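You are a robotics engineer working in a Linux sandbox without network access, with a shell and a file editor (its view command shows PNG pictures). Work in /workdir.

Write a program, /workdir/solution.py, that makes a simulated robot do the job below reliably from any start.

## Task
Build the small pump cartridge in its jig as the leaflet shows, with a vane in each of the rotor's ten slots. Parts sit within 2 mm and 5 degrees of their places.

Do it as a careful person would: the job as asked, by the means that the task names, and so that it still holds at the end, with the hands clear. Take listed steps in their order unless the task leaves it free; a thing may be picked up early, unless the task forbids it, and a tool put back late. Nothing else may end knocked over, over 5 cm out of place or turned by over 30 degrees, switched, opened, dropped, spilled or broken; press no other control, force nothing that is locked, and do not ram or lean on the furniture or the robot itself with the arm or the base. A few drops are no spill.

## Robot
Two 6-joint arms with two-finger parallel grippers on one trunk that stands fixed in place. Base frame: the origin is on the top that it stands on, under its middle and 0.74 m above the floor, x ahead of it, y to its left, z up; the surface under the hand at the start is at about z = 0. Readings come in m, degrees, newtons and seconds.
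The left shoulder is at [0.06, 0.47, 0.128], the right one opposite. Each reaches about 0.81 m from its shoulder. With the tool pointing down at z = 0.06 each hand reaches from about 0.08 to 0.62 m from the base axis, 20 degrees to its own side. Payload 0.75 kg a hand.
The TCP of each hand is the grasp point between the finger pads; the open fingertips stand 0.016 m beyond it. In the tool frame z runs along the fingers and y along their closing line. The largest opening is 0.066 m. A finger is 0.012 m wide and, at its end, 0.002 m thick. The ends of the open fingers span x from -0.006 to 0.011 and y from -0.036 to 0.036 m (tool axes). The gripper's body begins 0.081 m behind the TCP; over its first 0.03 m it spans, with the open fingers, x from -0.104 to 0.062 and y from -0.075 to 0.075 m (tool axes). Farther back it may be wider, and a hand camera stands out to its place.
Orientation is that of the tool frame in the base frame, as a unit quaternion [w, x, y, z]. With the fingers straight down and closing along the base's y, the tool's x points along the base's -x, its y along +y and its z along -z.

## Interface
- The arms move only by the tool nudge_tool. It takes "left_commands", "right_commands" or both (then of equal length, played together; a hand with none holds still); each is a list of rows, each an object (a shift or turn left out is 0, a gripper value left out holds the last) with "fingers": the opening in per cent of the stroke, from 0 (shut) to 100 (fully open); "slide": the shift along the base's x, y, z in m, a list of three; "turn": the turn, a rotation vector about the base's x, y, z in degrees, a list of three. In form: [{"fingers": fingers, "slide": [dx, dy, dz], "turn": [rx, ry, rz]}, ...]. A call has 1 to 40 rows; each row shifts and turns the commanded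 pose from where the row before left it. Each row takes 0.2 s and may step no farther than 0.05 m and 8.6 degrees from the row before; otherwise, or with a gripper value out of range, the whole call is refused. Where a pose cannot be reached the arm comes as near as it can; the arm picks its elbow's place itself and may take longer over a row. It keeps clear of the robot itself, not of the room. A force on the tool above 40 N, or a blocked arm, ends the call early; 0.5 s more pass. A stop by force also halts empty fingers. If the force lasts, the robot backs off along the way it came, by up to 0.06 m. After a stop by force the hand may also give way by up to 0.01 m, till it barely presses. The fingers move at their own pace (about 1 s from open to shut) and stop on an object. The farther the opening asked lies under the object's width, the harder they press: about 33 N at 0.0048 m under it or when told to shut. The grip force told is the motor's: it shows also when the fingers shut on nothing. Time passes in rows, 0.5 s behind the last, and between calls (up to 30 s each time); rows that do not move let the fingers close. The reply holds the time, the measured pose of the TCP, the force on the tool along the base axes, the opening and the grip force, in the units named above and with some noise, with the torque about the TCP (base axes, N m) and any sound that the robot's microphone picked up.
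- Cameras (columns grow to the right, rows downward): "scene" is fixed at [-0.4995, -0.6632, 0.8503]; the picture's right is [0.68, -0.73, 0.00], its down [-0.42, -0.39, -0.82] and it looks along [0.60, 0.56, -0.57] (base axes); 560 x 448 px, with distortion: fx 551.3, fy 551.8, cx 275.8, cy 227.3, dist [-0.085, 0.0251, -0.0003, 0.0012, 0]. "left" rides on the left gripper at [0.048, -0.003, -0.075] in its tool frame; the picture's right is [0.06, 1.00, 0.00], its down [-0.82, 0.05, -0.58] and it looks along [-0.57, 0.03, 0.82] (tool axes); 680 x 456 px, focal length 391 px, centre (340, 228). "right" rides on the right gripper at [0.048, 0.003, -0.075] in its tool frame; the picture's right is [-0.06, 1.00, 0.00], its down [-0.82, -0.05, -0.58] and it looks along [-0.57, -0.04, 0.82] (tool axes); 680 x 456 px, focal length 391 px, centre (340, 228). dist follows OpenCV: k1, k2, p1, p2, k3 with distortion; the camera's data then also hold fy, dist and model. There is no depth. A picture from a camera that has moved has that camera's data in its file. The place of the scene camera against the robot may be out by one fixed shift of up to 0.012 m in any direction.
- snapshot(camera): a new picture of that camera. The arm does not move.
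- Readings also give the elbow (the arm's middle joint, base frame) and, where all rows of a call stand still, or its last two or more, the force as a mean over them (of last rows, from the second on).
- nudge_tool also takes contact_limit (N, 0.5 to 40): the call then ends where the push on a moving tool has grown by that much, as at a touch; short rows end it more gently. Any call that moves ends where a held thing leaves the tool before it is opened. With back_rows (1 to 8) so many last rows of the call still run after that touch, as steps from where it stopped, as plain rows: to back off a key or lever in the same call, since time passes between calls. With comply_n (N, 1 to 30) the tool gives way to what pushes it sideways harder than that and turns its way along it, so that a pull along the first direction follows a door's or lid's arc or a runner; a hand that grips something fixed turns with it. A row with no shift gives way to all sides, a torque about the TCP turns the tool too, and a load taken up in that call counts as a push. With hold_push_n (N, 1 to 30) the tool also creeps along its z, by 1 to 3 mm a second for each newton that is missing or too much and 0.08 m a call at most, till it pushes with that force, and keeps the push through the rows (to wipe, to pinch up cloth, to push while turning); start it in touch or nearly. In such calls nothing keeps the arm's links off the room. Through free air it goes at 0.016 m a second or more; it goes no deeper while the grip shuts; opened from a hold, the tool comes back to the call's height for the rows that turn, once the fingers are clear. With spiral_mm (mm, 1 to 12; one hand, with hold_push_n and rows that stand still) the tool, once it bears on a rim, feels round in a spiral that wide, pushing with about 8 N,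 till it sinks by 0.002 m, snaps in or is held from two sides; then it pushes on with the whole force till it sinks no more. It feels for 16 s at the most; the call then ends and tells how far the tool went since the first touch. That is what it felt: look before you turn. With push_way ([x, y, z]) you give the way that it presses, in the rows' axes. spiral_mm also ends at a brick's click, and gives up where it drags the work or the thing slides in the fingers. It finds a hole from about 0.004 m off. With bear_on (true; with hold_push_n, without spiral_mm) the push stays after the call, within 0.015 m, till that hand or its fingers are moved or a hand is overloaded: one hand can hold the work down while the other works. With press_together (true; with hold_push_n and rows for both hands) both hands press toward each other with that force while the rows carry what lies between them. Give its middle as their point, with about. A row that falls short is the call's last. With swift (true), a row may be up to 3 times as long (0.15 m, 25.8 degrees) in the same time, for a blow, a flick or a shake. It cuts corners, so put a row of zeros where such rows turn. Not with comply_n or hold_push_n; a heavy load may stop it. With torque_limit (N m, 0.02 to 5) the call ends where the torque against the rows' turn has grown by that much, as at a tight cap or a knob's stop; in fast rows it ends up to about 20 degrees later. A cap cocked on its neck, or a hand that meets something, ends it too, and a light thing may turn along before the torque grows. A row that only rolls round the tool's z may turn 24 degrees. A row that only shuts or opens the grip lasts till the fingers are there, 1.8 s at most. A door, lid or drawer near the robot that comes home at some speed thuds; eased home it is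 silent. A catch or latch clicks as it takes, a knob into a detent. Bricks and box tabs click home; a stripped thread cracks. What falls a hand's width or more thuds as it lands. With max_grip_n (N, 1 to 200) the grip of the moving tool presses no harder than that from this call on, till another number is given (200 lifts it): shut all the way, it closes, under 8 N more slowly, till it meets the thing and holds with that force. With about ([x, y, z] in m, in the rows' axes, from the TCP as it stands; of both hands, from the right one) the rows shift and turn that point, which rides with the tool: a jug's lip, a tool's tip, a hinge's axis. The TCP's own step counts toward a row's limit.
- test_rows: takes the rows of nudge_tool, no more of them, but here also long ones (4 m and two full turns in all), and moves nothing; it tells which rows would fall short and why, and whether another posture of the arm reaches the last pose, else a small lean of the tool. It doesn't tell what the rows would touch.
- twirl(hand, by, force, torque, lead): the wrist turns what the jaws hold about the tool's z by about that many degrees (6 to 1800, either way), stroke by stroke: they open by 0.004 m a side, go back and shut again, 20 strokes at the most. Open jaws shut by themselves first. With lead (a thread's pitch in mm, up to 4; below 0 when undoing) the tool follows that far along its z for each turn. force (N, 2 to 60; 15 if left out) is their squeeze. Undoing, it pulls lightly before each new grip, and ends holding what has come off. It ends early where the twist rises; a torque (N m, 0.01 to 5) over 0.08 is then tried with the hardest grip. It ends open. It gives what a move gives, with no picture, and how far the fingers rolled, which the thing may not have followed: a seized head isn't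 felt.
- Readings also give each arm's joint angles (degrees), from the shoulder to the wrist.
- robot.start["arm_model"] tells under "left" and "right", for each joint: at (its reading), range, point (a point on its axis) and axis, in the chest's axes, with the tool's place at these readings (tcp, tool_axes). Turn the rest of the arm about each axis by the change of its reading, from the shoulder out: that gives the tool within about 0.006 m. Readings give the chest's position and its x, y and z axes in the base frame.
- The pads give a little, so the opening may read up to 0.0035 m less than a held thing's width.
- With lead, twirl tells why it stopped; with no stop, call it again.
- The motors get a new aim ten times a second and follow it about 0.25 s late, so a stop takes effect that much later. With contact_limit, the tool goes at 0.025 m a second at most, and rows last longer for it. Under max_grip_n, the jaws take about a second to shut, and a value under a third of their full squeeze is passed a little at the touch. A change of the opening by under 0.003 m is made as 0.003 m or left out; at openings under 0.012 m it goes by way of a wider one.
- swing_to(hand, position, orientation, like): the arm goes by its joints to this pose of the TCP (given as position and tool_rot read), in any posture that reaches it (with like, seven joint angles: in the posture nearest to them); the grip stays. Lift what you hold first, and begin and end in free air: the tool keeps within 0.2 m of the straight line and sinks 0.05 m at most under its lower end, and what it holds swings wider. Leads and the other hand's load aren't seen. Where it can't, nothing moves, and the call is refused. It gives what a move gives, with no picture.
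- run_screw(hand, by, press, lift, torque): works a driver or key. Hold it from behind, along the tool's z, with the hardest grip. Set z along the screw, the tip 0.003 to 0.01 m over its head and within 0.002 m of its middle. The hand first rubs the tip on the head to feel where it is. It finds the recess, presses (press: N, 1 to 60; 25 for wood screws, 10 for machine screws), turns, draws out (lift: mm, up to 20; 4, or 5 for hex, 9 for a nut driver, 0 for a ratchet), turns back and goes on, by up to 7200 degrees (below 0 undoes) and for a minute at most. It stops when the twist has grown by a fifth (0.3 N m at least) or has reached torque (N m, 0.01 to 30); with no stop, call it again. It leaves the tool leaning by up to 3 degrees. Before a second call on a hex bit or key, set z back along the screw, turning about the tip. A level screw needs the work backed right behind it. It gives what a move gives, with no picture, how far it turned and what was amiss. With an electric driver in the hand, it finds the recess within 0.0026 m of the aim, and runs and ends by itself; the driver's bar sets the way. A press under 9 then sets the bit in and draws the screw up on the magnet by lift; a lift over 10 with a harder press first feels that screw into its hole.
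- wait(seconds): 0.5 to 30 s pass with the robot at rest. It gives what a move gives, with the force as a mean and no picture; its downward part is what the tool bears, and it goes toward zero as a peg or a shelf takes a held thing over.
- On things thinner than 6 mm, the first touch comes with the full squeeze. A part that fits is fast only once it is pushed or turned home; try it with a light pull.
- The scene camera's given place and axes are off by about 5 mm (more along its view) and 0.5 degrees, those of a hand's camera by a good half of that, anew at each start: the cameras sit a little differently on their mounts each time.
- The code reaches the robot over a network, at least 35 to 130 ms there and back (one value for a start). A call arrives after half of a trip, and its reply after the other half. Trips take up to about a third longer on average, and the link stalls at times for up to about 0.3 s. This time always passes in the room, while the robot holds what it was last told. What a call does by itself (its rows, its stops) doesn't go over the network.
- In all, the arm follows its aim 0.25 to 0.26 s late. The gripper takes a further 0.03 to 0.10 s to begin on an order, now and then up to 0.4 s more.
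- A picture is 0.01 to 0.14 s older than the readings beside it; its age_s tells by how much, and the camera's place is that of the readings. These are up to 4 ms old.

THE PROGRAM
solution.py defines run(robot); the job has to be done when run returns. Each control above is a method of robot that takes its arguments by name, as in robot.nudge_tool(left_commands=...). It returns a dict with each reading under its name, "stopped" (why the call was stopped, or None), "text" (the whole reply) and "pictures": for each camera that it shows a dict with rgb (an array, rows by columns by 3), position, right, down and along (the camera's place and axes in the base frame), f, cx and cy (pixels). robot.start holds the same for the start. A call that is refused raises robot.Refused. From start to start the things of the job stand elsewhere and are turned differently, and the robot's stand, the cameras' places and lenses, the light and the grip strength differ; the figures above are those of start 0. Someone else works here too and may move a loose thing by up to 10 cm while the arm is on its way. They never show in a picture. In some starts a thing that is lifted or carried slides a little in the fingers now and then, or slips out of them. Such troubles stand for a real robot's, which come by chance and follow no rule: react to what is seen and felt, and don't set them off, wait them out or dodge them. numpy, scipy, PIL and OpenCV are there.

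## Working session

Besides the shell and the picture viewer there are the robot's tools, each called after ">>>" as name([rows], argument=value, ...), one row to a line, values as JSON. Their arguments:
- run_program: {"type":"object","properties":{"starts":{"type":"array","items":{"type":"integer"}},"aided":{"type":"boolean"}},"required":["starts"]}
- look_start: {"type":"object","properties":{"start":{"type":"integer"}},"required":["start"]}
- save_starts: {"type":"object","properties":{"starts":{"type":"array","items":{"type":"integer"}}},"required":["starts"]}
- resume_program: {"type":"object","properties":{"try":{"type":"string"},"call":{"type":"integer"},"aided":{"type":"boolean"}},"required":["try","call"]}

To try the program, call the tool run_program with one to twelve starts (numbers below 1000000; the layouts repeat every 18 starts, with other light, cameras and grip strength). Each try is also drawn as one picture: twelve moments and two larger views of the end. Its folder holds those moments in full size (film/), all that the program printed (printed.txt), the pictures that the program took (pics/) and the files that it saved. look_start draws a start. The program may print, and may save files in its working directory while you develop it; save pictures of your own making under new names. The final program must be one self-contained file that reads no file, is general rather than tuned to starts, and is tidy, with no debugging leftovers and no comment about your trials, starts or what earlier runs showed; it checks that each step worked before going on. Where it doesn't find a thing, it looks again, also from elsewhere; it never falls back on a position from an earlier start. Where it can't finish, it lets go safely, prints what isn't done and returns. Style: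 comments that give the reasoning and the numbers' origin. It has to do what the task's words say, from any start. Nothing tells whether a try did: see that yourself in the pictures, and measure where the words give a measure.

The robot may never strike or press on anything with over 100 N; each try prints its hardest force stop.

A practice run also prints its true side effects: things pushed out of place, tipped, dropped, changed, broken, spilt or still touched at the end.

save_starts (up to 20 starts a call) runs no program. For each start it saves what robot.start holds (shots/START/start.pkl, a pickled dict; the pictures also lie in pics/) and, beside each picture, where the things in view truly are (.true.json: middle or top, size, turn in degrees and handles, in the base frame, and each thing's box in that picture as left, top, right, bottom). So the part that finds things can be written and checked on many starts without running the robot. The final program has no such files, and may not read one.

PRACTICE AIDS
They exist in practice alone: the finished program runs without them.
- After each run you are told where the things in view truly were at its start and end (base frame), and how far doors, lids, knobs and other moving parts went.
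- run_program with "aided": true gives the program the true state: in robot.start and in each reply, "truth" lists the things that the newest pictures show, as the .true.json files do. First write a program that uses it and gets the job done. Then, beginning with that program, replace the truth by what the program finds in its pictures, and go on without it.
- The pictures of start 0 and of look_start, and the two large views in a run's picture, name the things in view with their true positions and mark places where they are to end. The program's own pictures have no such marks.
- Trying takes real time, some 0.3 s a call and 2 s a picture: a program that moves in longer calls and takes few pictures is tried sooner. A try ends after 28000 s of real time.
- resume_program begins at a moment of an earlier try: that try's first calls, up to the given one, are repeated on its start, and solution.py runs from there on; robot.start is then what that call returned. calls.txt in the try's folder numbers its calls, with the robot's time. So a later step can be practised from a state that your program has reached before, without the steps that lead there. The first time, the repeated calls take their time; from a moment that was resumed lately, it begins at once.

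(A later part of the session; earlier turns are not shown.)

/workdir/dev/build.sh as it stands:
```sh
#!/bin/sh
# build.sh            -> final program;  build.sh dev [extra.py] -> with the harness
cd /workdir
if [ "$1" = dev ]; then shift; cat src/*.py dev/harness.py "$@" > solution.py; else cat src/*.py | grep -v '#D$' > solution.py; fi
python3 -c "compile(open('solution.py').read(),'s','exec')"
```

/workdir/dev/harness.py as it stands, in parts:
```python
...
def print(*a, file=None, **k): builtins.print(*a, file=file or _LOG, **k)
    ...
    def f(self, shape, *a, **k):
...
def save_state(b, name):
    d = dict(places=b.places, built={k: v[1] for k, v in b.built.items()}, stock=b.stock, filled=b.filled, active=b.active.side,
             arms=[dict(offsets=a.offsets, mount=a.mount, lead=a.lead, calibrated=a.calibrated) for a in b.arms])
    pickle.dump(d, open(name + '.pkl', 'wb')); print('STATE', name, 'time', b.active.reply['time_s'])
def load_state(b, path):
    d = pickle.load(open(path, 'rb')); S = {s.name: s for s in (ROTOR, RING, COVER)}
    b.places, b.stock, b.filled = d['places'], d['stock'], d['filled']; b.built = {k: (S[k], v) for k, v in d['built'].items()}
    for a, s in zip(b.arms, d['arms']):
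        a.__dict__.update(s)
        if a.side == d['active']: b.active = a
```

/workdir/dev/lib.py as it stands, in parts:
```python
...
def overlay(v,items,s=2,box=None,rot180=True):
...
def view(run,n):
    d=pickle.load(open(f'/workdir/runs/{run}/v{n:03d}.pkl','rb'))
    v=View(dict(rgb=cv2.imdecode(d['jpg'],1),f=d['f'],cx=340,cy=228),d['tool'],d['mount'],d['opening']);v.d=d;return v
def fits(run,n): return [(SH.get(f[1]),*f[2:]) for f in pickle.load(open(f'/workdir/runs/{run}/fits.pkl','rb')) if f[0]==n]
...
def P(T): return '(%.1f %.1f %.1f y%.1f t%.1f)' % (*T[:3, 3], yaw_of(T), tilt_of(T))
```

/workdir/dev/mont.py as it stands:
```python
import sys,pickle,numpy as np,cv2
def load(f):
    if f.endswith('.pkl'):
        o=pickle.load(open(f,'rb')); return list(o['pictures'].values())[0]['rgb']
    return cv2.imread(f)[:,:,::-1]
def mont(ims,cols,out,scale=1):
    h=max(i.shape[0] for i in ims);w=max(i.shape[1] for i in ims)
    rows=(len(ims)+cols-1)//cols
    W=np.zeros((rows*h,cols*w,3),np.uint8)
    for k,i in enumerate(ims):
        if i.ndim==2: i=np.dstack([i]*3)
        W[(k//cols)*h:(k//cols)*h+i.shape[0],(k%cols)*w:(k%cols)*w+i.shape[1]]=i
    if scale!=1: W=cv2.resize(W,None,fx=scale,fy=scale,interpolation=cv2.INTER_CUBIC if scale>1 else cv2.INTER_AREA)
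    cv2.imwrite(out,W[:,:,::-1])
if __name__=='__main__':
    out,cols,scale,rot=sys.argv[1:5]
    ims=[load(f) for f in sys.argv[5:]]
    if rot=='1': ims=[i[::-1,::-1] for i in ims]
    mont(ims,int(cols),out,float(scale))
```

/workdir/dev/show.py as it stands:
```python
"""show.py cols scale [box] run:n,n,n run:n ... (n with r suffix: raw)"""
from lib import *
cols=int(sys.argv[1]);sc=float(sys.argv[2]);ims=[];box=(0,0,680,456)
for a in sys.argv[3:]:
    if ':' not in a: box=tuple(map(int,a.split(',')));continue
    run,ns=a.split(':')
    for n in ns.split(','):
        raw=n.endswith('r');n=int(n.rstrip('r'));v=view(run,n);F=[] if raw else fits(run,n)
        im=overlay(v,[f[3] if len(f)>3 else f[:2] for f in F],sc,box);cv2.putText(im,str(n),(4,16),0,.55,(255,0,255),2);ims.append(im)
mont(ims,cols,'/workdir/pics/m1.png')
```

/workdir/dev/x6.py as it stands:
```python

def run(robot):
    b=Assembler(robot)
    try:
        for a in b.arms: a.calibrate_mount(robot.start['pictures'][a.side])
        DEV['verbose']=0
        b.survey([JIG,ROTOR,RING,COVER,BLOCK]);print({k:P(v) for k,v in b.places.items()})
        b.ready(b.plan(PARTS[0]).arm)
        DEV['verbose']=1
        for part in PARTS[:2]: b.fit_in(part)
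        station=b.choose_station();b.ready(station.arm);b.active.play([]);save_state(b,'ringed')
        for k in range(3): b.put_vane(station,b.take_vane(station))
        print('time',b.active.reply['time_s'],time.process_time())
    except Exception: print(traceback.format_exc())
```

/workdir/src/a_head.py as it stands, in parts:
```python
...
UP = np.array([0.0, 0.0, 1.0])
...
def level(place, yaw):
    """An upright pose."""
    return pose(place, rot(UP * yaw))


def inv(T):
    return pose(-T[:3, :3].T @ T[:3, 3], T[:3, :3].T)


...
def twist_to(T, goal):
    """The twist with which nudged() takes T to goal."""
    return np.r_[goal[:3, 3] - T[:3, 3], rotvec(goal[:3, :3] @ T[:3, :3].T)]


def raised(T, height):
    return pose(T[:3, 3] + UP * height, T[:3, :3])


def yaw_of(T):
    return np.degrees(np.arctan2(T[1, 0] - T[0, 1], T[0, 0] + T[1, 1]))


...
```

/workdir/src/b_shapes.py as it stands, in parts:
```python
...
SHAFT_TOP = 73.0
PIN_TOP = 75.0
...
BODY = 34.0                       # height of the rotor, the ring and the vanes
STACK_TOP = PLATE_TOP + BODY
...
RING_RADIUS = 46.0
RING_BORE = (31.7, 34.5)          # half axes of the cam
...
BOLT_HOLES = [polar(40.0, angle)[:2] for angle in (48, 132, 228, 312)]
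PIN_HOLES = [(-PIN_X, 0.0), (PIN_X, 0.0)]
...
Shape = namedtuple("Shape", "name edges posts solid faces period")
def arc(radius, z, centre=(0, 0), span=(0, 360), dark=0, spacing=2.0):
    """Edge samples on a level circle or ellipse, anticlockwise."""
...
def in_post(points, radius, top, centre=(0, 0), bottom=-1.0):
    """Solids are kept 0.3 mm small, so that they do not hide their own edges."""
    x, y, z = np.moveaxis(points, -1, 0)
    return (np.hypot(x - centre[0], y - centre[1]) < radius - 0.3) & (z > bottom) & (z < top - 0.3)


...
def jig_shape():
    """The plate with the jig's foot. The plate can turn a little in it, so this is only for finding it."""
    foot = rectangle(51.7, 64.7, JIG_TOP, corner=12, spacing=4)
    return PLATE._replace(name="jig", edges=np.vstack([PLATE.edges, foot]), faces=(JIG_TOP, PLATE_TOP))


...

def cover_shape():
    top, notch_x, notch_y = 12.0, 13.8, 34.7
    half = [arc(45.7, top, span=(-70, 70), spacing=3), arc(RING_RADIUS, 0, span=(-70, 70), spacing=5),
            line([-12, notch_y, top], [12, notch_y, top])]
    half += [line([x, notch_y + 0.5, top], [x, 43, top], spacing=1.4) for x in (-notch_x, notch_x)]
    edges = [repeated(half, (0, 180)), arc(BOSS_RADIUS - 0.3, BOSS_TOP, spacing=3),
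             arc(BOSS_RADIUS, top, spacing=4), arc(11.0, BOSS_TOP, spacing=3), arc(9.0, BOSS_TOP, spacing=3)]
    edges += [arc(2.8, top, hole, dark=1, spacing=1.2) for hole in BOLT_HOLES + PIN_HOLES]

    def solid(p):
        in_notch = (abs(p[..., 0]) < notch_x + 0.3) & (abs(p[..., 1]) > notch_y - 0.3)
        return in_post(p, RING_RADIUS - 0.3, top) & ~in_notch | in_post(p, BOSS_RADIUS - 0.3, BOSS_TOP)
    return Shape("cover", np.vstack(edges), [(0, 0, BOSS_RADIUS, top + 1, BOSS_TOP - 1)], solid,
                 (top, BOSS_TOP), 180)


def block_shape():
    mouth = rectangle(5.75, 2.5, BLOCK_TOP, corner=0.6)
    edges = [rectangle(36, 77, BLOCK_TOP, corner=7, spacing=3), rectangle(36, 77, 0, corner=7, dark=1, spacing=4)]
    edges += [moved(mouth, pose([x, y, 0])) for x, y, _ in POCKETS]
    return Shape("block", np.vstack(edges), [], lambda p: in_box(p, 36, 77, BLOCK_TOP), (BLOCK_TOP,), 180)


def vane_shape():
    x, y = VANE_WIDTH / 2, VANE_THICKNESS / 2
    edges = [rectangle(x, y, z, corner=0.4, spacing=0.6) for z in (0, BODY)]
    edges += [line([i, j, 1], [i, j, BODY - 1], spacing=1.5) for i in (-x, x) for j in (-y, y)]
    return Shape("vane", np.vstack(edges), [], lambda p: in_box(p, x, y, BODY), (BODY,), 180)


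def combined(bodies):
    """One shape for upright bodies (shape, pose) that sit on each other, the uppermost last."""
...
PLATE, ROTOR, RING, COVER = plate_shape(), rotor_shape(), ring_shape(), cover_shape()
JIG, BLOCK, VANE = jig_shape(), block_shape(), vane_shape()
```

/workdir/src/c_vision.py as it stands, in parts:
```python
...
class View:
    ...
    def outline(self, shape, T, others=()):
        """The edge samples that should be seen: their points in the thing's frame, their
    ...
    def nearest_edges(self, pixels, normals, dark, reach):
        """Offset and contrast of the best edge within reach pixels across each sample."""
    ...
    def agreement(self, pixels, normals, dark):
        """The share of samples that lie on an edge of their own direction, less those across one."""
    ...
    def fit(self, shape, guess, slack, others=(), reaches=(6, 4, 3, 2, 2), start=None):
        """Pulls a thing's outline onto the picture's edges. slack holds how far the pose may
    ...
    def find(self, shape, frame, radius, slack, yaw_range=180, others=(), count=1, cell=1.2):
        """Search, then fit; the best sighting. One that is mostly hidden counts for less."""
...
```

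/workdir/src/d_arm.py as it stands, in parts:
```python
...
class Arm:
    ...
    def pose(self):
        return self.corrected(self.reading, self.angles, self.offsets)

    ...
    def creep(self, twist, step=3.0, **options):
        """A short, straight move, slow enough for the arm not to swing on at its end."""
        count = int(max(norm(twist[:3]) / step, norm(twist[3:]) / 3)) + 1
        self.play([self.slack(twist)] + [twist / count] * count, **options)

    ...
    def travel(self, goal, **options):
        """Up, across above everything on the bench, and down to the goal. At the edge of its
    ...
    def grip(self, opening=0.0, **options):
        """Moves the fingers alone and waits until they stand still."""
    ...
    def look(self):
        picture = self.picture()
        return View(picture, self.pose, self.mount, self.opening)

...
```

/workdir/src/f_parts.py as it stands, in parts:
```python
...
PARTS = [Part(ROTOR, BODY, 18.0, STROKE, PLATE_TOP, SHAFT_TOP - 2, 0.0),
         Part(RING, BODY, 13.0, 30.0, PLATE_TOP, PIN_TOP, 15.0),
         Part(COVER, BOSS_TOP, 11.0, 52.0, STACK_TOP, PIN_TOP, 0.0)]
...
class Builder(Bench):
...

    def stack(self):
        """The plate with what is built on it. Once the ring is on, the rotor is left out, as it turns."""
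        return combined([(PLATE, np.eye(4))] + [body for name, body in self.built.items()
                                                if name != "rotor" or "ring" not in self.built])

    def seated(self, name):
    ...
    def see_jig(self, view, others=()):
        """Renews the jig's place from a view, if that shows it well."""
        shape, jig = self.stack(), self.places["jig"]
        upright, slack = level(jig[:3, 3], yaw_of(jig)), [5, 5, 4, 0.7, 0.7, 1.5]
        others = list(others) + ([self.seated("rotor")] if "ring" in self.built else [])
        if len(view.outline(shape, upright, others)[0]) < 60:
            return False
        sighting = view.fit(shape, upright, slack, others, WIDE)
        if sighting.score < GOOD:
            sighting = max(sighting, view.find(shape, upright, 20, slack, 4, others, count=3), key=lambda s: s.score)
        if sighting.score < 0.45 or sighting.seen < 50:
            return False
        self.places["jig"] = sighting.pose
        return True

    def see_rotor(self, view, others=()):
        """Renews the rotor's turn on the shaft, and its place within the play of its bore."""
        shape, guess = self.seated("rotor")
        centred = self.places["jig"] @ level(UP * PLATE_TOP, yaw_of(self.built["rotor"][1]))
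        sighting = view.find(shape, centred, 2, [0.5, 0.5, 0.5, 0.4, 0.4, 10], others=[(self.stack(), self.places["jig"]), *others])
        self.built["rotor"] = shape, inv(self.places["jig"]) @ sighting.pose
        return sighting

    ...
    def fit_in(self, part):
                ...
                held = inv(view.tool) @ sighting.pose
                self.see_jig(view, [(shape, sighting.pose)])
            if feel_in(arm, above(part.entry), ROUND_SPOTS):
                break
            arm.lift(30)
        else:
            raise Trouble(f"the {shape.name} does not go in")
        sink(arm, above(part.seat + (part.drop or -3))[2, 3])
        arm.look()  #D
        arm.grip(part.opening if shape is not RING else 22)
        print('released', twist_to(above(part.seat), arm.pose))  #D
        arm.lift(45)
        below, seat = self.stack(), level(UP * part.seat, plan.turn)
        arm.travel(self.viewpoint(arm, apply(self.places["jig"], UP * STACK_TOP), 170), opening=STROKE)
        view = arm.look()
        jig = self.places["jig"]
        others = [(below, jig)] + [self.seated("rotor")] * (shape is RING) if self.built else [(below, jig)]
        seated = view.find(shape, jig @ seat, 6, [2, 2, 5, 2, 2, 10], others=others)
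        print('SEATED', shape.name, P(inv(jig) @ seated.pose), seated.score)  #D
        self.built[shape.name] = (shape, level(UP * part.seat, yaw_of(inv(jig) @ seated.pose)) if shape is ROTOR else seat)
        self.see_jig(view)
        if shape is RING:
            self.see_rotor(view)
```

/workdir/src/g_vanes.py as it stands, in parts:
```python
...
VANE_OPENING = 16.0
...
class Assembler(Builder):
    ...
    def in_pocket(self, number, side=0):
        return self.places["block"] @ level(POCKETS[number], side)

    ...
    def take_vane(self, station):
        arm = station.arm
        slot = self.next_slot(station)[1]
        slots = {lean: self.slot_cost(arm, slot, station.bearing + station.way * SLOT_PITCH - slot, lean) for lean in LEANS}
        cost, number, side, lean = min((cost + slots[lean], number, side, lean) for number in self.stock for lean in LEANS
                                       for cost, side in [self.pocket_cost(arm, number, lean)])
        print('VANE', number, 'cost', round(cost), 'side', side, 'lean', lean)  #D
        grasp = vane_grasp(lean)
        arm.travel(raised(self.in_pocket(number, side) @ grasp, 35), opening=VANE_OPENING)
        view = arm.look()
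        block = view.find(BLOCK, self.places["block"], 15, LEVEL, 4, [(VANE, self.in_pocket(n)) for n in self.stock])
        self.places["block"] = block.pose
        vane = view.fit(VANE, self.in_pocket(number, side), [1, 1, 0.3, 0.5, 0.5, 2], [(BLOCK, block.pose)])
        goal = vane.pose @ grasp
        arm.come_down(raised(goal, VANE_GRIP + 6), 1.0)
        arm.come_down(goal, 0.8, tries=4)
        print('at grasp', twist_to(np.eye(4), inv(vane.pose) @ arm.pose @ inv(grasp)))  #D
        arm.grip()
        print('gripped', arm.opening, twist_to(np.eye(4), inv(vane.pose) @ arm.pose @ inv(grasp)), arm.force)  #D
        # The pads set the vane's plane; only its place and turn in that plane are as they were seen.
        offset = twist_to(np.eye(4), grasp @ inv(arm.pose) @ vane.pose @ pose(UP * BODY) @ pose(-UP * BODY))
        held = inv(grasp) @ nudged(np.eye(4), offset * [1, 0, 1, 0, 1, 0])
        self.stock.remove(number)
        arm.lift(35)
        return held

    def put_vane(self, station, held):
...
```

View /workdir/pics/m1.png

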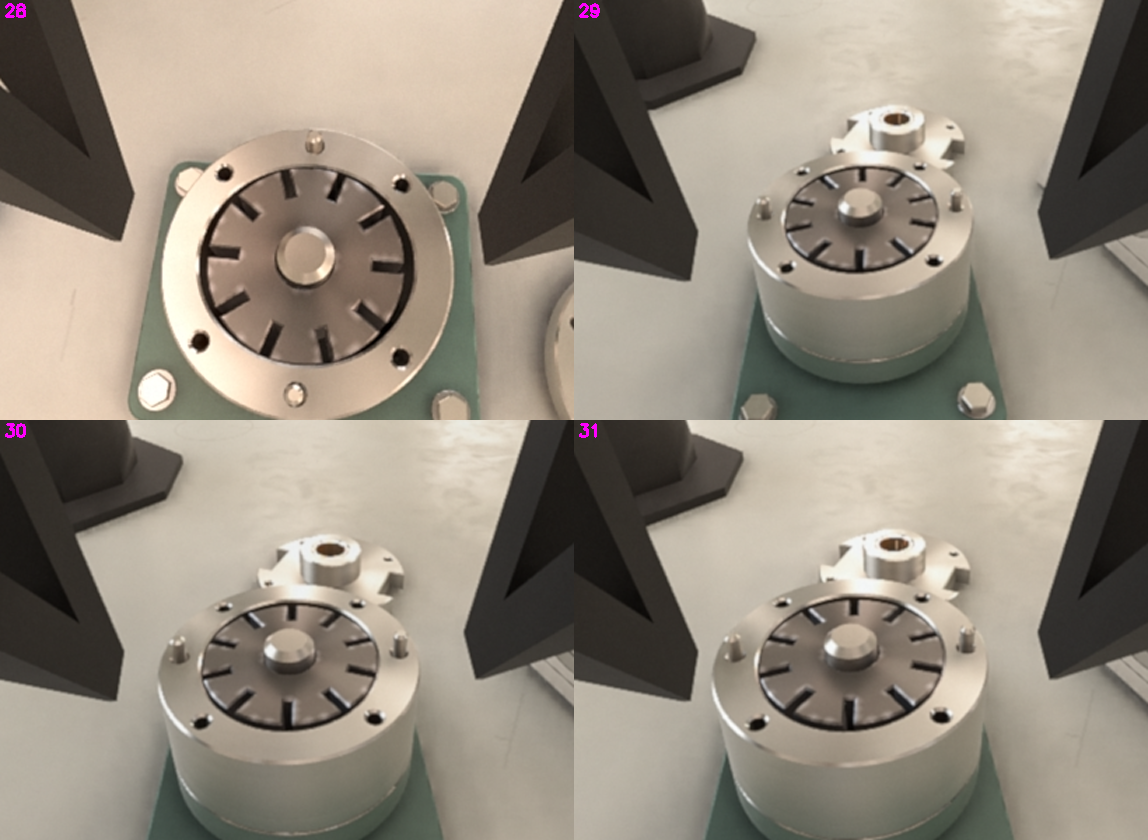

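```bash
cd /workdir; cat > dev/u1.py <<'EOF'
from lib import *
def S(edges,posts=()): return Shape('x',np.vstack(edges),list(posts),solid,(STACK_TOP,),180)
def solid(p): return in_post(p,RING_RADIUS-0.3,STACK_TOP-0.8)|in_post(p,8.4,SHAFT_TOP-1)|in_post(abs(p),2.2,PIN_TOP-1,PIN_HOLES[1])
Z=STACK_TOP
groups=dict(
 outer=S([arc(45.6,Z,spacing=3)]), outer2=S([arc(46,Z-0.6,spacing=3)]), seam=S([arc(46,32,spacing=3)]),
 boretop=S([arc((32.4,35.15),Z)]), bore=S([arc(RING_BORE,Z-0.7,dark=1)]), rim=S([arc(30.65,Z,dark=-1)]), rim2=S([arc(31,Z-0.4,dark=-1)]),
 hole28=S([arc(2.8,Z,h,dark=1,spacing=1.2) for h in BOLT_HOLES]), hole21=S([arc(2.1,Z-0.7,h,dark=1,spacing=1.2) for h in BOLT_HOLES]),
 hole23=S([arc(2.3,Z-0.5,h,dark=1,spacing=1.2) for h in BOLT_HOLES]),
 shaft=S([arc(6.24,SHAFT_TOP)]), shaft2=S([arc(8.64,SHAFT_TOP-2.4)]), rb=S([arc(9.5,Z)]), pins=S([arc(1.6,PIN_TOP,p,spacing=1.2) for p in PIN_HOLES]),
 pinh=S([arc(2.8,Z,p,spacing=1.2) for p in PIN_HOLES]))
ims=[]
for run,n in [('019_start5',k) for k in (28,29,30,32,33)]+[('018_start0',28),('018_start6',28)]:
    v=view(run,n);F=fits(run,n);J=[f for f in F if f[0] is JIG][-1][1]
    r=v.find(ROTOR,J@pose(UP*32),5,[5,5,5,3,3,10],others=[(RING,J@pose(UP*32))])
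    T=r.pose@pose(-UP*32);T=T@level((0,0,0),yaw_of(inv(T)@J))
    al=S([groups[k].edges for k in ('bore','rim','hole21','shaft','outer')])
    s=v.fit(al,T,[1,1,1,1,1,3]);T=s.pose
    print(run,n,P(T),'rotor %.2f all %.2f'%(r.score,s.score))
    o=[]
    for k,g in groups.items():
        _,px,nr,dk=v.outline(g,T)
        if len(px):
            off,c=v.nearest_edges(px,nr,dk,2.5);o.append('%s %.2f(%.1f)'%(k,v.agreement(px,nr,dk),np.median(off)))
    print('   ',' '.join(o))
    ims.append(overlay(v,[(al,T)],2.0))
mont(ims[:4],2,'/workdir/pics/m1.png')
EOF
cd dev; python3 u1.py
```

```text
019_start5 28 (273.9 153.1 0.3 y-0.1 t1.9) rotor 0.72 all 0.59
    outer 0.74(-0.2) outer2 0.71(0.4) boretop 0.19(0.8) bore 0.53(0.9) rim 0.57(-0.0) rim2 0.51(0.5) hole28 0.64(0.8) hole21 0.56(-0.9) hole23 0.72(-0.4) shaft 0.22(-0.5) shaft2 0.56(-0.3) rb 0.53(0.6) pins 0.27(-0.9) pinh 0.56(-0.4)
019_start5 29 (268.9 156.8 8.2 y-2.4 t1.1) rotor 0.68 all 0.55
    outer 0.57(-0.2) outer2 0.50(0.1) seam 0.75(-0.1) boretop 0.46(1.4) bore 0.69(0.5) rim 0.34(0.1) rim2 0.41(0.1) hole28 0.51(0.9) hole21 0.70(-0.1) hole23 0.73(0.2) shaft 0.49(-0.3) shaft2 0.82(-0.3) rb 0.51(-0.4) pins 0.38(-0.5) pinh 0.53(0.5)
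019_start5 30 (268.1 156.4 8.0 y-2.2 t0.7) rotor 0.67 all 0.54
    outer 0.56(-0.0) outer2 0.49(0.1) seam 0.73(-0.0) boretop 0.46(1.2) bore 0.75(0.5) rim 0.29(0.1) rim2 0.35(-0.1) hole28 0.42(0.8) hole21 0.59(-0.1) hole23 0.59(0.3) shaft 0.52(-0.2) shaft2 0.67(-0.6) rb 0.43(-0.7) pins 0.34(0.3) pinh 0.47(-1.0)
019_start5 32 (264.5 158.9 5.4 y-1.7 t1.9) rotor 0.75 all 0.69
    outer 0.85(-0.0) outer2 0.56(-0.2) seam 0.42(-0.9) boretop 0.52(0.8) bore 0.79(0.2) rim 0.42(0.0) rim2 0.53(0.2) hole28 0.58(0.2) hole21 0.63(-0.2) hole23 0.64(0.0) shaft 0.82(-0.2) shaft2 0.56(-0.7) rb 0.66(-0.7) pins 0.42(0.0) pinh 0.63(-0.2)
019_start5 33 (267.1 157.7 6.0 y-2.6 t1.8) rotor 0.66 all 0.53
    outer 0.66(-0.1) outer2 0.49(0.3) seam 0.60(-0.6) boretop 0.38(0.7) bore 0.57(0.4) rim 0.41(-0.1) rim2 0.46(-0.1) hole28 0.46(0.9) hole21 0.57(-0.3) hole23 0.62(0.2) shaft 0.32(-0.4) shaft2 0.59(0.1) rb 0.44(0.1) pins 0.11(-0.5) pinh 0.44(-0.1)
018_start0 28 (278.9 50.8 1.2 y-0.2 t0.7) rotor 0.82 all 0.62
    outer 0.78(0.0) outer2 0.68(0.6) boretop 0.29(0.5) bore 0.58(0.6) rim 0.62(-0.1) rim2 0.56(0.5) hole28 0.66(0.5) hole21 0.44(-1.0) hole23 0.60(-0.5) shaft 0.45(0.1) shaft2 0.57(-0.5) rb 0.66(0.1) pins 0.35(-0.9) pinh 0.64(-0.5)
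018_start6 28 (272.9 47.1 1.6 y1.7 t1.5) rotor 0.81 all 0.60
    outer 0.47(0.1) outer2 0.45(0.4) boretop 0.38(1.3) bore 0.74(0.1) rim 0.66(-0.2) rim2 0.63(0.4) hole28 0.50(0.2) hole21 0.42(-0.7) hole23 0.45(-0.7) shaft 0.66(-0.2) shaft2 0.75(-0.4) rb 0.64(-0.6) pins 0.26(-0.6) pinh 0.56(-0.2)
```

```bash
cd /workdir; python3 - <<'EOF'
import re
p='src/b_shapes.py';s=open(p).read()
s=s.replace('''def cover_shape():''','''def filled_ring_shape():
    """The ring round the rotor: the gap between them is nearly black, and hides the bore's wall."""
    edges = [arc(45.6, BODY, spacing=3), arc(RING_RADIUS, 0, spacing=5), arc((31.9, 34.7), BODY - 0.5, dark=1)]
    edges += [arc(2.4, BODY - 0.4, hole, dark=1, spacing=1.2) for hole in BOLT_HOLES]
    edges += [arc(2.8, BODY, hole, spacing=1.2) for hole in PIN_HOLES]
    return RING._replace(edges=np.vstack(edges), solid=lambda p: in_post(p, RING_RADIUS - 0.3, BODY - 0.8))


def cover_shape():''')
s=s.replace("JIG, BLOCK, VANE = jig_shape(), block_shape(), vane_shape()","JIG, FILLED_RING, BLOCK, VANE = jig_shape(), filled_ring_shape(), block_shape(), vane_shape()")
open(p,'w').write(s)
p='src/f_parts.py';s=open(p).read()
s=s.replace('''    def stack(self):
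        """The plate with what is built on it. Once the ring is on, the rotor is left out, as it turns."""
        return combined([(PLATE, np.eye(4))] + [body for name, body in self.built.items()
                                                if name != "rotor" or "ring" not in self.built])
''','''    def stack(self, without=()):
        """The plate with what is built on it."""
        return combined([(PLATE, np.eye(4))] + [body for name, body in self.built.items() if name not in without])
''')
s=s.replace('''        shape, jig = self.stack(), self.places["jig"]
        upright''','''        shape, jig = self.stack(["rotor"] if "ring" in self.built else []), self.places["jig"]
        upright''')
s=s.replace('''        others = list(others) + ([self.seated("rotor")] if "ring" in self.built else [])
''','')
s=s.replace('''others=[(self.stack(), self.places["jig"]), *others])''','''others=[(self.stack(["rotor"]), self.places["jig"]), *others])''')
s=s.replace('''        seated = view.find(shape, jig @ seat,''','''        shape = FILLED_RING if shape is RING else shape
        seated = view.find(shape, jig @ seat,''')
s=s.replace('''        others = [(below, jig)] + [self.seated("rotor")] * (shape is RING) if self.built else [(below, jig)]
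''','''        others = [(below, jig)]
''')
s=s.replace('''        if shape is RING:
            self.see_rotor(view)''','''        if shape is FILLED_RING:
            self.see_rotor(view)''')
open(p,'w').write(s)
p='src/g_vanes.py';s=open(p).read()
s=s.replace('''arm.travel(raised(self.in_pocket(number, side) @ grasp, 35), opening=VANE_OPENING)''','''arm.travel(self.in_pocket(number, side) @ pose([-20, 0, 35]) @ grasp, opening=VANE_OPENING)''')
s=s.replace('''        arm.look()  #D
        arm.grip(14)''','''        arm.creep(twist_to(arm.pose, poses[-1]) * [1, 1, 0, 0, 0, 1])
        print('turned', twist_to(np.eye(4), inv(poses[-1] @ held) @ arm.pose @ held), arm.force)  #D
        arm.look()  #D
        arm.grip(14)''')
open(p,'w').write(s)
p='dev/harness.py';s=open(p).read()
s=s.replace("(ROTOR, RING, COVER)}","(ROTOR, FILLED_RING, COVER)}")
open(p,'w').write(s)
p='dev/x6.py';s=open(p).read()
s=s.replace("for k in range(3): b.put_vane(station,b.take_vane(station))","for k in range(10): b.put_vane(station,b.take_vane(station))\n        save_state(b,'vaned');b.fit_in(PARTS[2])")
open(p,'w').write(s)
EOF
dev/build.sh dev dev/x6.py
```

```text
(no output)
```

>>> run_program(starts=[0,5,6])

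```text
start 0: the program ran to its end; ended at 896 s after 546 calls; force stops 0; side effects: none; picture: runs/020_start0/film.png
truly, at the start (base frame, m): slotted rotor middle [0.333, 0.179, 0.017], turned 109.0 degrees; small cam ring middle [0.122, 0.123, 0.017], turned 135.0 degrees; inlet cover middle [0.39, 0.047, 0.014], turned 22.0 degrees; small vane middle [0.156, -0.067, 0.021], turned 19.0 degrees; small vane middle [0.166, -0.096, 0.021], turned 19.0 degrees; small vane middle [0.175, -0.124, 0.021], turned 19.0 degrees; small vane middle [0.185, -0.152, 0.021], turned 19.0 degrees; small vane middle [0.195, -0.181, 0.021], turned 19.0 degrees; small vane middle [0.192, -0.055, 0.021], turned 19.0 degrees; small vane middle [0.201, -0.083, 0.021], turned 19.0 degrees; small vane middle [0.211, -0.112, 0.021], turned 19.0 degrees; small vane middle [0.221, -0.14, 0.021], turned 19.0 degrees; small vane middle [0.231, -0.168, 0.021], turned 19.0 degrees; outlet plate middle [0.27, 0.05, 0.041], turned -90.0 degrees; leaflet middle [0.573, 0.087, 0.133], turned -91.0 degrees; vane block middle [0.193, -0.118, 0.008], turned -71.0 degrees
truly, at the end (base frame, m): small cam ring middle [0.27, 0.049, 0.049], turned 90.0 degrees; inlet cover middle [0.27, 0.05, 0.08], turned 90.0 degrees; outlet plate middle [0.27, 0.05, 0.041], turned -90.0 degrees; vane block middle [0.197, -0.118, 0.008], turned -71.0 degrees; leaflet middle [0.573, 0.087, 0.133], turned -91.0 degrees; box of nitrile gloves middle [0.62, -0.48, 0.033], turned -98.0 degrees

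start 5: the program ran to its end; ended at 216 s after 127 calls; force stops 0; side effects: none; picture: runs/020_start5/film.png
truly, at the start (base frame, m): slotted rotor middle [0.04, 0.198, 0.017], turned -147.0 degrees; small cam ring middle [0.302, 0.461, 0.017], turned -63.0 degrees; inlet cover middle [0.293, 0.291, 0.014], turned 155.0 degrees; small vane middle [0.205, -0.033, 0.021], turned 23.0 degrees; small vane middle [0.216, -0.06, 0.021], turned 23.0 degrees; small vane middle [0.228, -0.088, 0.021], turned 23.0 degrees; small vane middle [0.24, -0.116, 0.021], turned 23.0 degrees; small vane middle [0.251, -0.143, 0.021], turned 23.0 degrees; small vane middle [0.24, -0.018, 0.021], turned 23.0 degrees; small vane middle [0.251, -0.045, 0.021], turned 23.0 degrees; small vane middle [0.263, -0.073, 0.021], turned 23.0 degrees; small vane middle [0.275, -0.101, 0.021], turned 23.0 degrees; small vane middle [0.286, -0.128, 0.021], turned 23.0 degrees; outlet plate middle [0.27, 0.15, 0.041], turned -90.0 degrees; vane block middle [0.245, -0.08, 0.008], turned -67.0 degrees; leaflet middle [0.535, 0.079, 0.133], turned -71.0 degrees
truly, at the end (base frame, m): slotted rotor middle [0.27, 0.15, 0.049], turned -126.0 degrees; small cam ring middle [0.265, 0.418, 0.017], turned -62.0 degrees; inlet cover middle [0.293, 0.291, 0.014], turned 155.0 degrees; small vane middle [0.205, -0.033, 0.021], turned 23.0 degrees; small vane middle [0.216, -0.06, 0.021], turned 23.0 degrees; small vane middle [0.228, -0.088, 0.021], turned 23.0 degrees; small vane middle [0.24, -0.116, 0.021], turned 23.0 degrees; small vane middle [0.251, -0.143, 0.021], turned 23.0 degrees; small vane middle [0.24, -0.018, 0.021], turned 23.0 degrees; small vane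 middle [0.251, -0.045, 0.021], turned 23.0 degrees; small vane middle [0.263, -0.073, 0.021], turned 23.0 degrees; small vane middle [0.275, -0.101, 0.021], turned 23.0 degrees; small vane middle [0.286, -0.128, 0.021], turned 23.0 degrees; outlet plate middle [0.27, 0.15, 0.041], turned -90.0 degrees; vane block middle [0.245, -0.08, 0.008], turned -67.0 degrees; leaflet middle [0.535, 0.079, 0.133], turned -71.0 degrees

start 6: the program ran to its end; ended at 889 s after 536 calls; force stops 1, the hardest at 40 N; side effects: none; picture: runs/020_start6/film.png
truly, at the start (base frame, m): slotted rotor middle [0.291, 0.164, 0.017], turned -179.0 degrees; small cam ring middle [0.256, 0.321, 0.017], turned -69.0 degrees; inlet cover middle [0.421, 0.179, 0.014], turned 174.0 degrees; small vane middle [0.171, -0.055, 0.021], turned -38.0 degrees; small vane middle [0.134, -0.102, 0.021], turned -38.0 degrees; small vane middle [0.115, -0.125, 0.021], turned -38.0 degrees; small vane middle [0.096, -0.149, 0.021], turned -38.0 degrees; small vane middle [0.182, -0.102, 0.021], turned -38.0 degrees; outlet plate middle [0.27, 0.05, 0.041], turned -90.0 degrees; leaflet middle [0.604, -0.055, 0.133], turned -91.0 degrees; vane block middle [0.148, -0.114, 0.008], turned -128.0 degrees; box of nitrile gloves middle [0.62, -0.48, 0.033], turned -98.0 degrees
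truly, at the end (base frame, m): slotted rotor middle [0.27, 0.05, 0.049], turned 175.0 degrees; small cam ring middle [0.27, 0.05, 0.049], turned -91.0 degrees; inlet cover middle [0.425, 0.211, 0.014], turned -177.0 degrees; small vane middle [0.248, 0.037, 0.049], turned -151.0 degrees; small vane middle [0.243, 0.053, 0.049], turned 174.0 degrees; small vane middle [0.264, 0.077, 0.049], turned 101.0 degrees; small vane middle [0.293, 0.064, 0.049], turned 28.0 degrees; small vane middle [0.277, 0.023, 0.049], turned -77.0 degrees; small vane middle [0.26, 0.026, 0.049], turned -115.0 degrees; small vane middle [0.25, 0.068, 0.049], turned 137.0 degrees; small vane middle [0.281, 0.075, 0.049], turned 65.0 degrees; small vane middle [0.297, 0.048, 0.049], turned -7.0 degrees; small vane middle [0.29, 0.033, 0.049], turned -44.0 degrees; outlet plate middle [0.27, 0.05, 0.041], turned -91.0 degrees; vane block middle [0.15, -0.11, 0.008], turned -129.0 degrees; leaflet middle [0.604, -0.055, 0.133], turned -91.0 degrees
```

```bash
cd /workdir; sed -n '/STATION/,$p' runs/020_start0/log.txt | cut -c1-130 | head -150
```

```text
STATION 27.414199149785453 right -110 1
 v29 find jig (264.6 50.0 3.2 y-2.5 t1.9) sc 0.76 n648
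 v30 find jig (277.6 46.2 0.6 y-1.7 t0.6) sc 0.66 n649
 v31 find jig (274.6 46.2 4.1 y-1.6 t0.5) sc 0.75 n621
 v32 find jig (274.5 46.0 3.7 y-0.5 t0.3) sc 0.71 n646
 v33 find jig (274.7 45.3 3.4 y-0.9 t0.7) sc 0.72 n611
STATE ringed time 264.6
VANE 5 cost 27 side 0 lean -15
 v34 find block (195.9 -119.9 3.7 y18.7 t0.8) sc 0.69 n173
 v34 fit vane (233.0 -170.7 7.1 y17.1 t0.7) sc 0.62 n68
at grasp [-0.38 -1.44 -1.4  -0.31 -0.18  0.4 ]
gripped 1.8 [-1.   -1.51 -1.42 -0.46 -0.03  0.72] [ 2.1  5.2 -0.1]
 v35 fit vane (256.2 25.3 80.8 y53.6 t1.7) sc 0.72 n73
held 1.8 [ 0.5   0.35  0.54  0.47 -1.49  0.32]
 v35 fit jig (274.6 45.2 4.1 y-0.8 t1.1) sc 0.70 n234
 v35 find rotor (274.6 46.2 36.3 y53.6 t1.1) sc 0.82 n130
slot 180.0 -125.6 across [ 0.81 -0.59]
  entry [-0.79 -0.23  1.82 -0.16 -0.06  0.25]
  feel [ 0. -0.] [-0.75 -0.52 -9.22 -0.06  0.17 -0.33] [0.2 1.9 3.3]
  sink 11.9 11.9 (258.5 23.9 101.9) [0.2 1.9 3.3]
  sink 2.0 0.0 (259.3 24.6 92.0) [0.7 1.3 2.5]
  sink -0.1 -2.0 (259.3 24.9 89.9) [0.3 1.3 3.4]
turned [-4.31  3.37  3.37  2.12  1.05 -0.28] [-6.4 -9.5 -3.7]
turned [-3.17  0.81  3.15  2.06  1.48  0.  ] [ -5.9 -14.5  -3.4]
 v37 fit jig (275.5 45.9 4.5 y-0.4 t0.5) sc 0.62 n258
 v37 find rotor (275.5 45.8 37.2 y104.8 t0.3) sc 0.69 n165
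VANE 9 cost 15 side 180 lean -22
 v38 find block (197.9 -119.0 4.0 y18.6 t0.7) sc 0.85 n185
 v38 fit vane (196.9 -56.0 8.7 y-161.9 t0.5) sc 0.77 n94
at grasp [ 0.14  0.26 -1.16  0.36 -0.04 -0.17]
gripped 1.8 [ 0.22  0.52 -1.74  0.51  0.05 -0.26] [-1.2 -3.2  3. ]
 v39 fit vane (265.0 19.9 86.7 y68.9 t2.9) sc 0.60 n83
held 1.8 [-2.25  0.02  0.42  0.13  2.98  0.03]
 v39 fit jig (274.8 45.4 4.4 y-0.7 t0.8) sc 0.64 n266
 v39 find rotor (275.0 45.8 36.8 y104.7 t0.3) sc 0.68 n180
slot 144.0 -110.6 across [ 0.93 -0.36]
  entry [-0.49 -0.32 -0.22 -0.35  0.11  0.01]
  feel [ 0. -0.] [ 0.63  0.53 -6.05 -0.19  0.09  0.05] [-0.1  0.4  2.6]
  sink 13.8 13.8 (265.2 20.5 104.8) [-0.1  0.4  2.6]
  sink -0.9 0.0 (265.0 20.5 90.1) [-0.4  0.8  3.2]
turned [-0.02  1.3  -1.63  1.47  0.75  0.19] [ -6.8 -10.6  -0.4]
turned [-0.05  1.23 -1.93  1.48  0.77  0.11] [3.6 5.2 2.8]
 v41 fit jig (276.1 46.0 4.4 y-0.4 t0.4) sc 0.62 n252
 v41 find rotor (276.1 45.9 37.2 y138.3 t0.3) sc 0.65 n153
VANE 4 cost 15 side 180 lean -22
 v42 find block (197.8 -118.6 4.4 y18.3 t1.1) sc 0.91 n100
 v42 fit vane (161.4 -67.5 8.6 y-162.3 t0.9) sc 0.71 n94
at grasp [ 0.03 -0.63  0.77 -0.11 -0.04  0.03]
gripped 1.8 [ 0.16 -0.69 -0.44 -0.2  -0.14 -0.2 ] [-0.3  0.   5.1]
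 v43 fit vane (264.9 21.9 81.6 y66.3 t1.8) sc 0.68 n81
held 1.8 [ 0.84 -0.14 -0.37 -0.54 -1.92 -0.05]
 v43 fit jig (275.0 45.5 4.7 y-0.8 t0.7) sc 0.64 n266
 v43 find rotor (274.8 46.1 36.7 y137.8 t0.3) sc 0.71 n174
slot 108.0 -113.4 across [ 0.91 -0.41]
  entry [-0.17  0.06 -0.33 -0.13 -0.19  0.02]
  feel [ 0. -0.] [ 0.16 -0.17 -6.77 -0.04 -0.14  0.23] [-0.4  0.5  2.7]
  sink 14.4 14.4 (263.5 20.5 105.5) [-0.4  0.5  2.7]
  sink 1.6 0.4 (263.9 20.9 92.6) [-0.1  1.2  4. ]
  sink 0.8 -1.1 (263.6 20.9 91.8) [0.4 0.5 3.5]
turned [-1.7   2.28 -1.29  1.64  0.86  0.2 ] [-5.5 -9.3  2. ]
turned [-1.31  1.11 -1.89  1.93  0.92 -0.01] [ -6.1 -10.1   2. ]
 v45 fit jig (275.7 45.9 4.5 y-0.2 t0.5) sc 0.64 n253
 v45 find rotor (276.6 45.9 37.0 y174.3 t0.2) sc 0.60 n161
VANE 8 cost 15 side 180 lean -22
 v46 find block (198.1 -118.9 3.6 y18.2 t0.7) sc 0.79 n225
 v46 fit vane (206.7 -84.4 8.0 y-162.4 t0.7) sc 0.74 n94
at grasp [ 0.69  0.21  0.45 -0.1  -0.05  0.04]
gripped 1.8 [ 1.64  1.56 -2.43  0.26 -0.47  0.24] [-3.3 -6.3  0.7]
 v47 fit vane (265.2 22.1 82.1 y66.2 t1.8) sc 0.64 n83
held 1.8 [ 0.44  0.07  0.4   0.16 -2.12  0.1 ]
 v47 fit jig (275.3 45.4 4.6 y-0.8 t0.7) sc 0.60 n260
 v47 find rotor (275.5 45.6 36.8 y174.2 t0.2) sc 0.71 n178
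slot 72.0 -113.0 across [ 0.91 -0.4 ]
  entry [ 0.02 -0.21  2.47 -0.03  0.16 -0.25]
  feel [ 0. -0.] [-0.76 -0.97 -8.44 -0.36 -0.09  0.25] [ 0.1 -0.8  3.1]
  sink 10.7 10.7 (263.8 20.1 101.8) [ 0.1 -0.8  3.1]
  sink 1.0 0.0 (264.3 21.0 92.1) [0.9 1.2 3.8]
turned [-2.62  3.57 -0.09  1.2   1.13  0.27] [-5.1 -8.4 -0.2]
turned [-2.01  1.12 -1.86  1.17  1.39  0.16] [-6.9 -9.7 -0.1]
 v49 fit jig (275.6 45.7 4.4 y-0.3 t0.5) sc 0.61 n249
 v49 find rotor (276.1 45.1 37.1 y-149.5 t0.3) sc 0.65 n158
VANE 3 cost 15 side 180 lean -22
 v50 find block (197.8 -119.7 4.1 y17.8 t1.0) sc 0.84 n118
 v50 fit vane (170.9 -96.7 8.2 y-162.9 t0.8) sc 0.72 n94
at grasp [ 0.6   0.04 -0.71  0.13 -0.09 -0.07]
gripped 1.8 [ 0.7   0.02 -0.81  0.13 -0.09 -0.07] [-0.3 -1.3  1.2]
 v51 fit vane (264.3 20.7 82.2 y66.6 t0.4) sc 0.68 n84
held 1.8 [ 0.53  0.05 -0.06 -0.24 -0.37 -0.26]
 v51 fit jig (275.2 45.4 4.4 y-0.7 t0.8) sc 0.62 n264
 v51 find rotor (275.5 45.5 36.6 y-150.4 t0.3) sc 0.74 n175
slot 36.0 -113.6 across [ 0.91 -0.41]
  entry [ 0.83  0.83  3.08  0.1  -0.31 -0.27]
  feel [ 0. -0.] [-0.38  2.2  -0.6   0.91 -0.13  0.15] [ 0.5  3.5 10.9]
  feel [ 0. -0.] [-0.26  1.2  -0.57  2.54 -0.33  0.32] [ 0.6  4.3 11.7]
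  feel [ 0. -0.] [-0.33  0.95 -0.57  3.07 -0.7   0.35] [ 1.6  4.3 12.2]
  feel [ 0.73 -0.33] [-0.41  0.89 -0.41  3.67 -0.92  0.86] [ 2.6  6.3 11. ]
  feel [ 0.73 -0.33] [-0.35  0.6  -0.43  4.12 -1.05  1.05] [ 1.3  5.1 11.5]
  feel [ 0.73 -0.33] [-0.17  0.52 -0.45  4.15 -0.92  1.24] [-0.3  2.4  8.5]
  feel [-0.73  0.33] [-0.28  0.31 -0.45  4.15 -0.92  1.24] [0.2 4.6 9.3]
  feel [-0.73  0.33] [-0.18  0.21 -0.55  4.15 -0.92  1.24] [2.6 5.7 9.8]
  feel [-0.73  0.33] [-0.18 -3.38 -5.54  3.52 -0.72  1.01] [0.1 2.  2.4]
  sink 15.3 15.3 (264.0 17.1 106.2) [0.1 2.  2.4]
  sink 2.9 1.3 (263.9 17.7 93.8) [-0.4 -0.8  3.7]
  sink 0.3 -1.7 (263.9 18.2 91.2) [1.2 2.2 5.5]
turned [-2.12  3.45 -3.43  1.74 -2.02  1.25] [-6.2 -8.5  2.5]
turned [-1.59  1.04 -3.58  1.67 -1.71 -0.45] [ -7.3 -13.9   7. ]
 v53 fit jig (275.9 45.9 4.8 y-0.5 t0.4) sc 0.60 n244
 v53 find rotor (276.4 45.5 37.8 y-108.6 t0.3) sc 0.67 n145
VANE 7 cost 14 side 180 lean -22
 v54 find block (198.1 -120.0 3.8 y17.7 t0.7) sc 0.78 n230
 v54 fit vane (216.2 -114.3 7.8 y-161.7 t0.7) sc 0.72 n94
at grasp [ 0.03  0.11 -0.07 -0.23  0.05  0.38]
gripped 1.8 [ 0.06  0.21 -0.17 -0.23  0.05  0.38] [0.4 0.9 5.5]
 v55 fit vane (267.6 21.0 82.9 y71.3 t2.4) sc 0.72 n84
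held 1.8 [ 0.09  0.41  0.69  0.64 -2.33  0.06]
 v55 fit jig (275.2 45.3 4.5 y-0.7 t0.7) sc 0.63 n271
 v55 find rotor (275.0 45.7 36.7 y-109.4 t0.3) sc 0.71 n177
slot 0.0 -108.7 across [ 0.94 -0.33]
  entry [-0.2  -0.08  1.44 -0.1   0.21 -0.29]
  feel [ 0. -0.] [-0.81  1.07 -0.71  0.79  0.06  0.23] [ 1.1  3.  12.5]
  feel [ 0. -0.] [-0.56  1.1  -0.82  2.16 -0.68  0.27] [ 0.4  2.9 11.9]
  feel [ 0. -0.] [-0.35  1.36 -1.04  2.94 -1.    0.42] [-0.3  2.6 12.9]
  feel [ 0.75 -0.27] [-0.28  1.47 -1.03  3.08 -1.2   0.46] [-0.1  4.7 12. ]
  feel [ 0.75 -0.27] [-0.2   1.39 -1.06  3.24 -1.11  0.75] [ 1.5  6.5 11.9]
  feel [ 0.75 -0.27] [ 0.33  1.17 -0.92  3.61 -0.89  1.06] [ 2.   8.6 11.6]
  feel [-0.75  0.27] [ 0.73 -2.84 -6.33  2.98 -0.57  0.96] [-0.2  4.7  3.9]
  sink 15.2 15.2 (266.7 16.5 106.2) [-0.2  4.7  3.9]
  sink 3.6 1.2 (266.3 16.6 94.6) [1.5 6.1 4.7]
  sink 0.7 -2.5 (266.2 16.6 91.7) [0.5 5.5 5.8]
turned [-2.18  4.   -3.77  1.04 -1.95  1.61] [-6.8 -8.   5.5]
turned [-1.99  0.35 -3.81  1.07 -1.56 -0.17] [ -7.4 -14.8   8.2]
 v57 fit jig (275.9 45.5 4.9 y-0.7 t0.5) sc 0.61 n232
 v57 find rotor (276.3 45.5 37.6 y-74.8 t0.3) sc 0.65 n136
VANE 2 cost 15 side 180 lean -22
 v58 find block (198.4 -119.4 3.8 y17.7 t0.8) sc 0.82 n124
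 v58 fit vane (180.5 -125.1 7.6 y-163.1 t0.7) sc 0.74 n94
at grasp [ 0.1  -0.18 -0.44 -0.11  0.26  0.21]
gripped 1.8 [ 0.82  1.08 -1.92  0.21 -0.02  0.15] [-2.8 -4.9  0.7]
 v59 fit vane (267.6 20.8 82.1 y69.3 t1.7) sc 0.64 n79
held 1.8 [ 0.67  0.13  0.46  0.29 -2.01  0.2 ]
 v59 fit jig (275.1 45.6 4.7 y-0.4 t0.8) sc 0.64 n259
 v59 find rotor (275.1 45.9 36.9 y-74.2 t0.3) sc 0.73 n175
slot 324.0 -109.9 across [ 0.94 -0.35]
  entry [-0.09  0.14  3.34  0.04 -0.01  0.49]
  feel [ 0. -0.] [ 0.25 -0.08 -7.76 -0.19  0.05  0.04] [0.6 0.5 3.2]
  sink 11.9 11.9 (266.1 20.2 103.1) [0.6 0.5 3.2]
  sink -0.8 0.0 (265.9 20.2 90.4) [0.4 1.7 3.6]
turned [-1.49  2.03 -1.12  1.2   0.91  0.02] [ -6.6 -10.4   0.4]
turned [-0.62  0.96 -1.82  1.4   1.07 -0.04] [-6.7 -9.8  0.5]
 v61 fit jig (275.9 45.6 4.6 y-0.1 t0.5) sc 0.61 n256
```

```bash
cd /workdir; tail -25 runs/020_start5/log.txt | cut -c1-150; echo; sed -n '/STATE vaned/,$p' runs/020_start6/log.txt | cut -c1-150; grep -h '!!' runs/020_start*/log.txt | cut -c1-200
```

```text
  sink 7.6 7.9 (276.5 192.0 97.6) [ 0.4 -1.4  3.4]
  sink -0.2 0.3 (276.5 191.8 89.8) [ 1.2 -1.5  4.8]
released [-1.02 -0.09 13.   -0.4   0.63 -0.35]
 v22 find ring (278.2 147.9 35.8 y7.4 t0.9) sc 0.15 n291
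SEATED ring (1.0 -4.3 34.1 y8.0 t0.7) 0.1522117571331805
 v22 fit jig (277.5 152.4 -6.6 y0.1 t0.9) sc 0.26 n357
 v22 find jig (285.3 158.9 -1.1 y-1.1 t0.3) sc 0.14 n321
 v22 find rotor (277.1 152.7 34.3 y17.7 t0.5) sc 0.69 n259
STATION 34.52565094034922 right -110 1
 v23 find jig (269.9 128.0 2.2 y-13.0 t1.0) sc 0.09 n650
 v24 find jig (264.4 141.2 -2.9 y-7.5 t2.8) sc 0.12 n619
 v25 find jig (270.8 137.0 -0.4 y-6.0 t1.2) sc 0.12 n614
 v26 find jig (246.5 140.0 1.7 y-0.3 t0.5) sc 0.08 n594
 v27 find jig (261.3 150.4 1.0 y10.3 t0.4) sc 0.09 n598
Traceback (most recent call last):
  File "solution.py", line 1253, in run
    station=b.choose_station();b.ready(station.arm);b.active.play([]);save_state(b,'ringed')
                               ~~~~~~~^^^^^^^^^^^^^
  File "solution.py", line 922, in ready
    self.calibrate(arm, self.stack() if self.built else JIG)
    ~~~~~~~~~~~~~~^^^^^^^^^^^^^^^^^^^^^^^^^^^^^^^^^^^^^^^^^^
  File "solution.py", line 815, in calibrate
    raise Trouble(f"the {arm.side} camera does not show the {shape.name} well")
<run_path>.Trouble: the right camera does not show the jig well


STATE vaned time 816.8
 v74 find cover (424.2 176.9 2.1 y83.9 t0.3) sc 0.69 n320
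PLAN cover 41.1470511741179 left 180 lean 8.537736562175269e-07
 v75 find cover (421.2 190.3 0.0 y89.1 t0.3) sc 0.09 n230
 !! t847.7 left stopped in row 6 (left hand): the force on the tool passed its limit at 40 N (the readings are from after the stop); the commanded pos
at grasp [ 0.08 -1.32 13.13 -0.78 -0.58  0.55]
gripped 0.0 [ 6.45  4.72 12.74 -0.61 -1.03  1.02] [-6.2  6.6 17.8]
 v77 fit cover (316.0 72.2 111.4 y-179.0 t3.2) sc 0.04 n171
held 0.0 [-0.52  1.75 -0.96  0.7   2.78  1.83]
 v77 fit jig (272.4 44.7 -1.9 y-0.8 t1.6) sc 0.63 n167
 v78 fit cover (272.1 47.1 83.9 y176.1 t6.7) sc 0.11 n177
held 0.0 [ 1.04  0.37 -0.26 -2.14 -4.94 -3.19]
  entry [ 0.51  0.22 -0.59 -0.02 -0.11  0.08]
  feel [0. 0.] [ 0.43  0.49 -6.27 -0.31 -0.32  0.09] [ 1.1 -1.5  3.8]
  sink 5.7 5.7 (268.5 47.9 113.2) [ 1.1 -1.5  3.8]
  sink 0.9 0.0 (268.7 47.2 108.4) [ 1.2 -0.4  3.8]
released [ 0.15  0.47 -4.59 -0.24 -0.23  0.1 ]
 v80 find cover (271.1 50.1 58.8 y-135.7 t4.1) sc 0.23 n298
SEATED cover (-0.6 3.9 60.8 y-134.9 t2.8) 0.22984691402015223
 v80 fit jig (272.7 49.6 -10.1 y-0.5 t1.0) sc 0.39 n373
 v80 find jig (271.4 51.0 -4.6 y1.6 t0.4) sc 0.21 n327
time 889.0 23.741010833
 !! t847.7 left stopped in row 6 (left hand): the force on the tool passed its limit at 40 N (the readings are from after the stop); the commanded pose is now the measured one {} (417.6 188.3 45.4)
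```

```bash
cd /workdir; python3 dev/show.py 3 1.1 170,10,520,330 020_start0:35r,36r,37r,51r,52r,53r,71r,72r,73r
```

```text
(no output)
```

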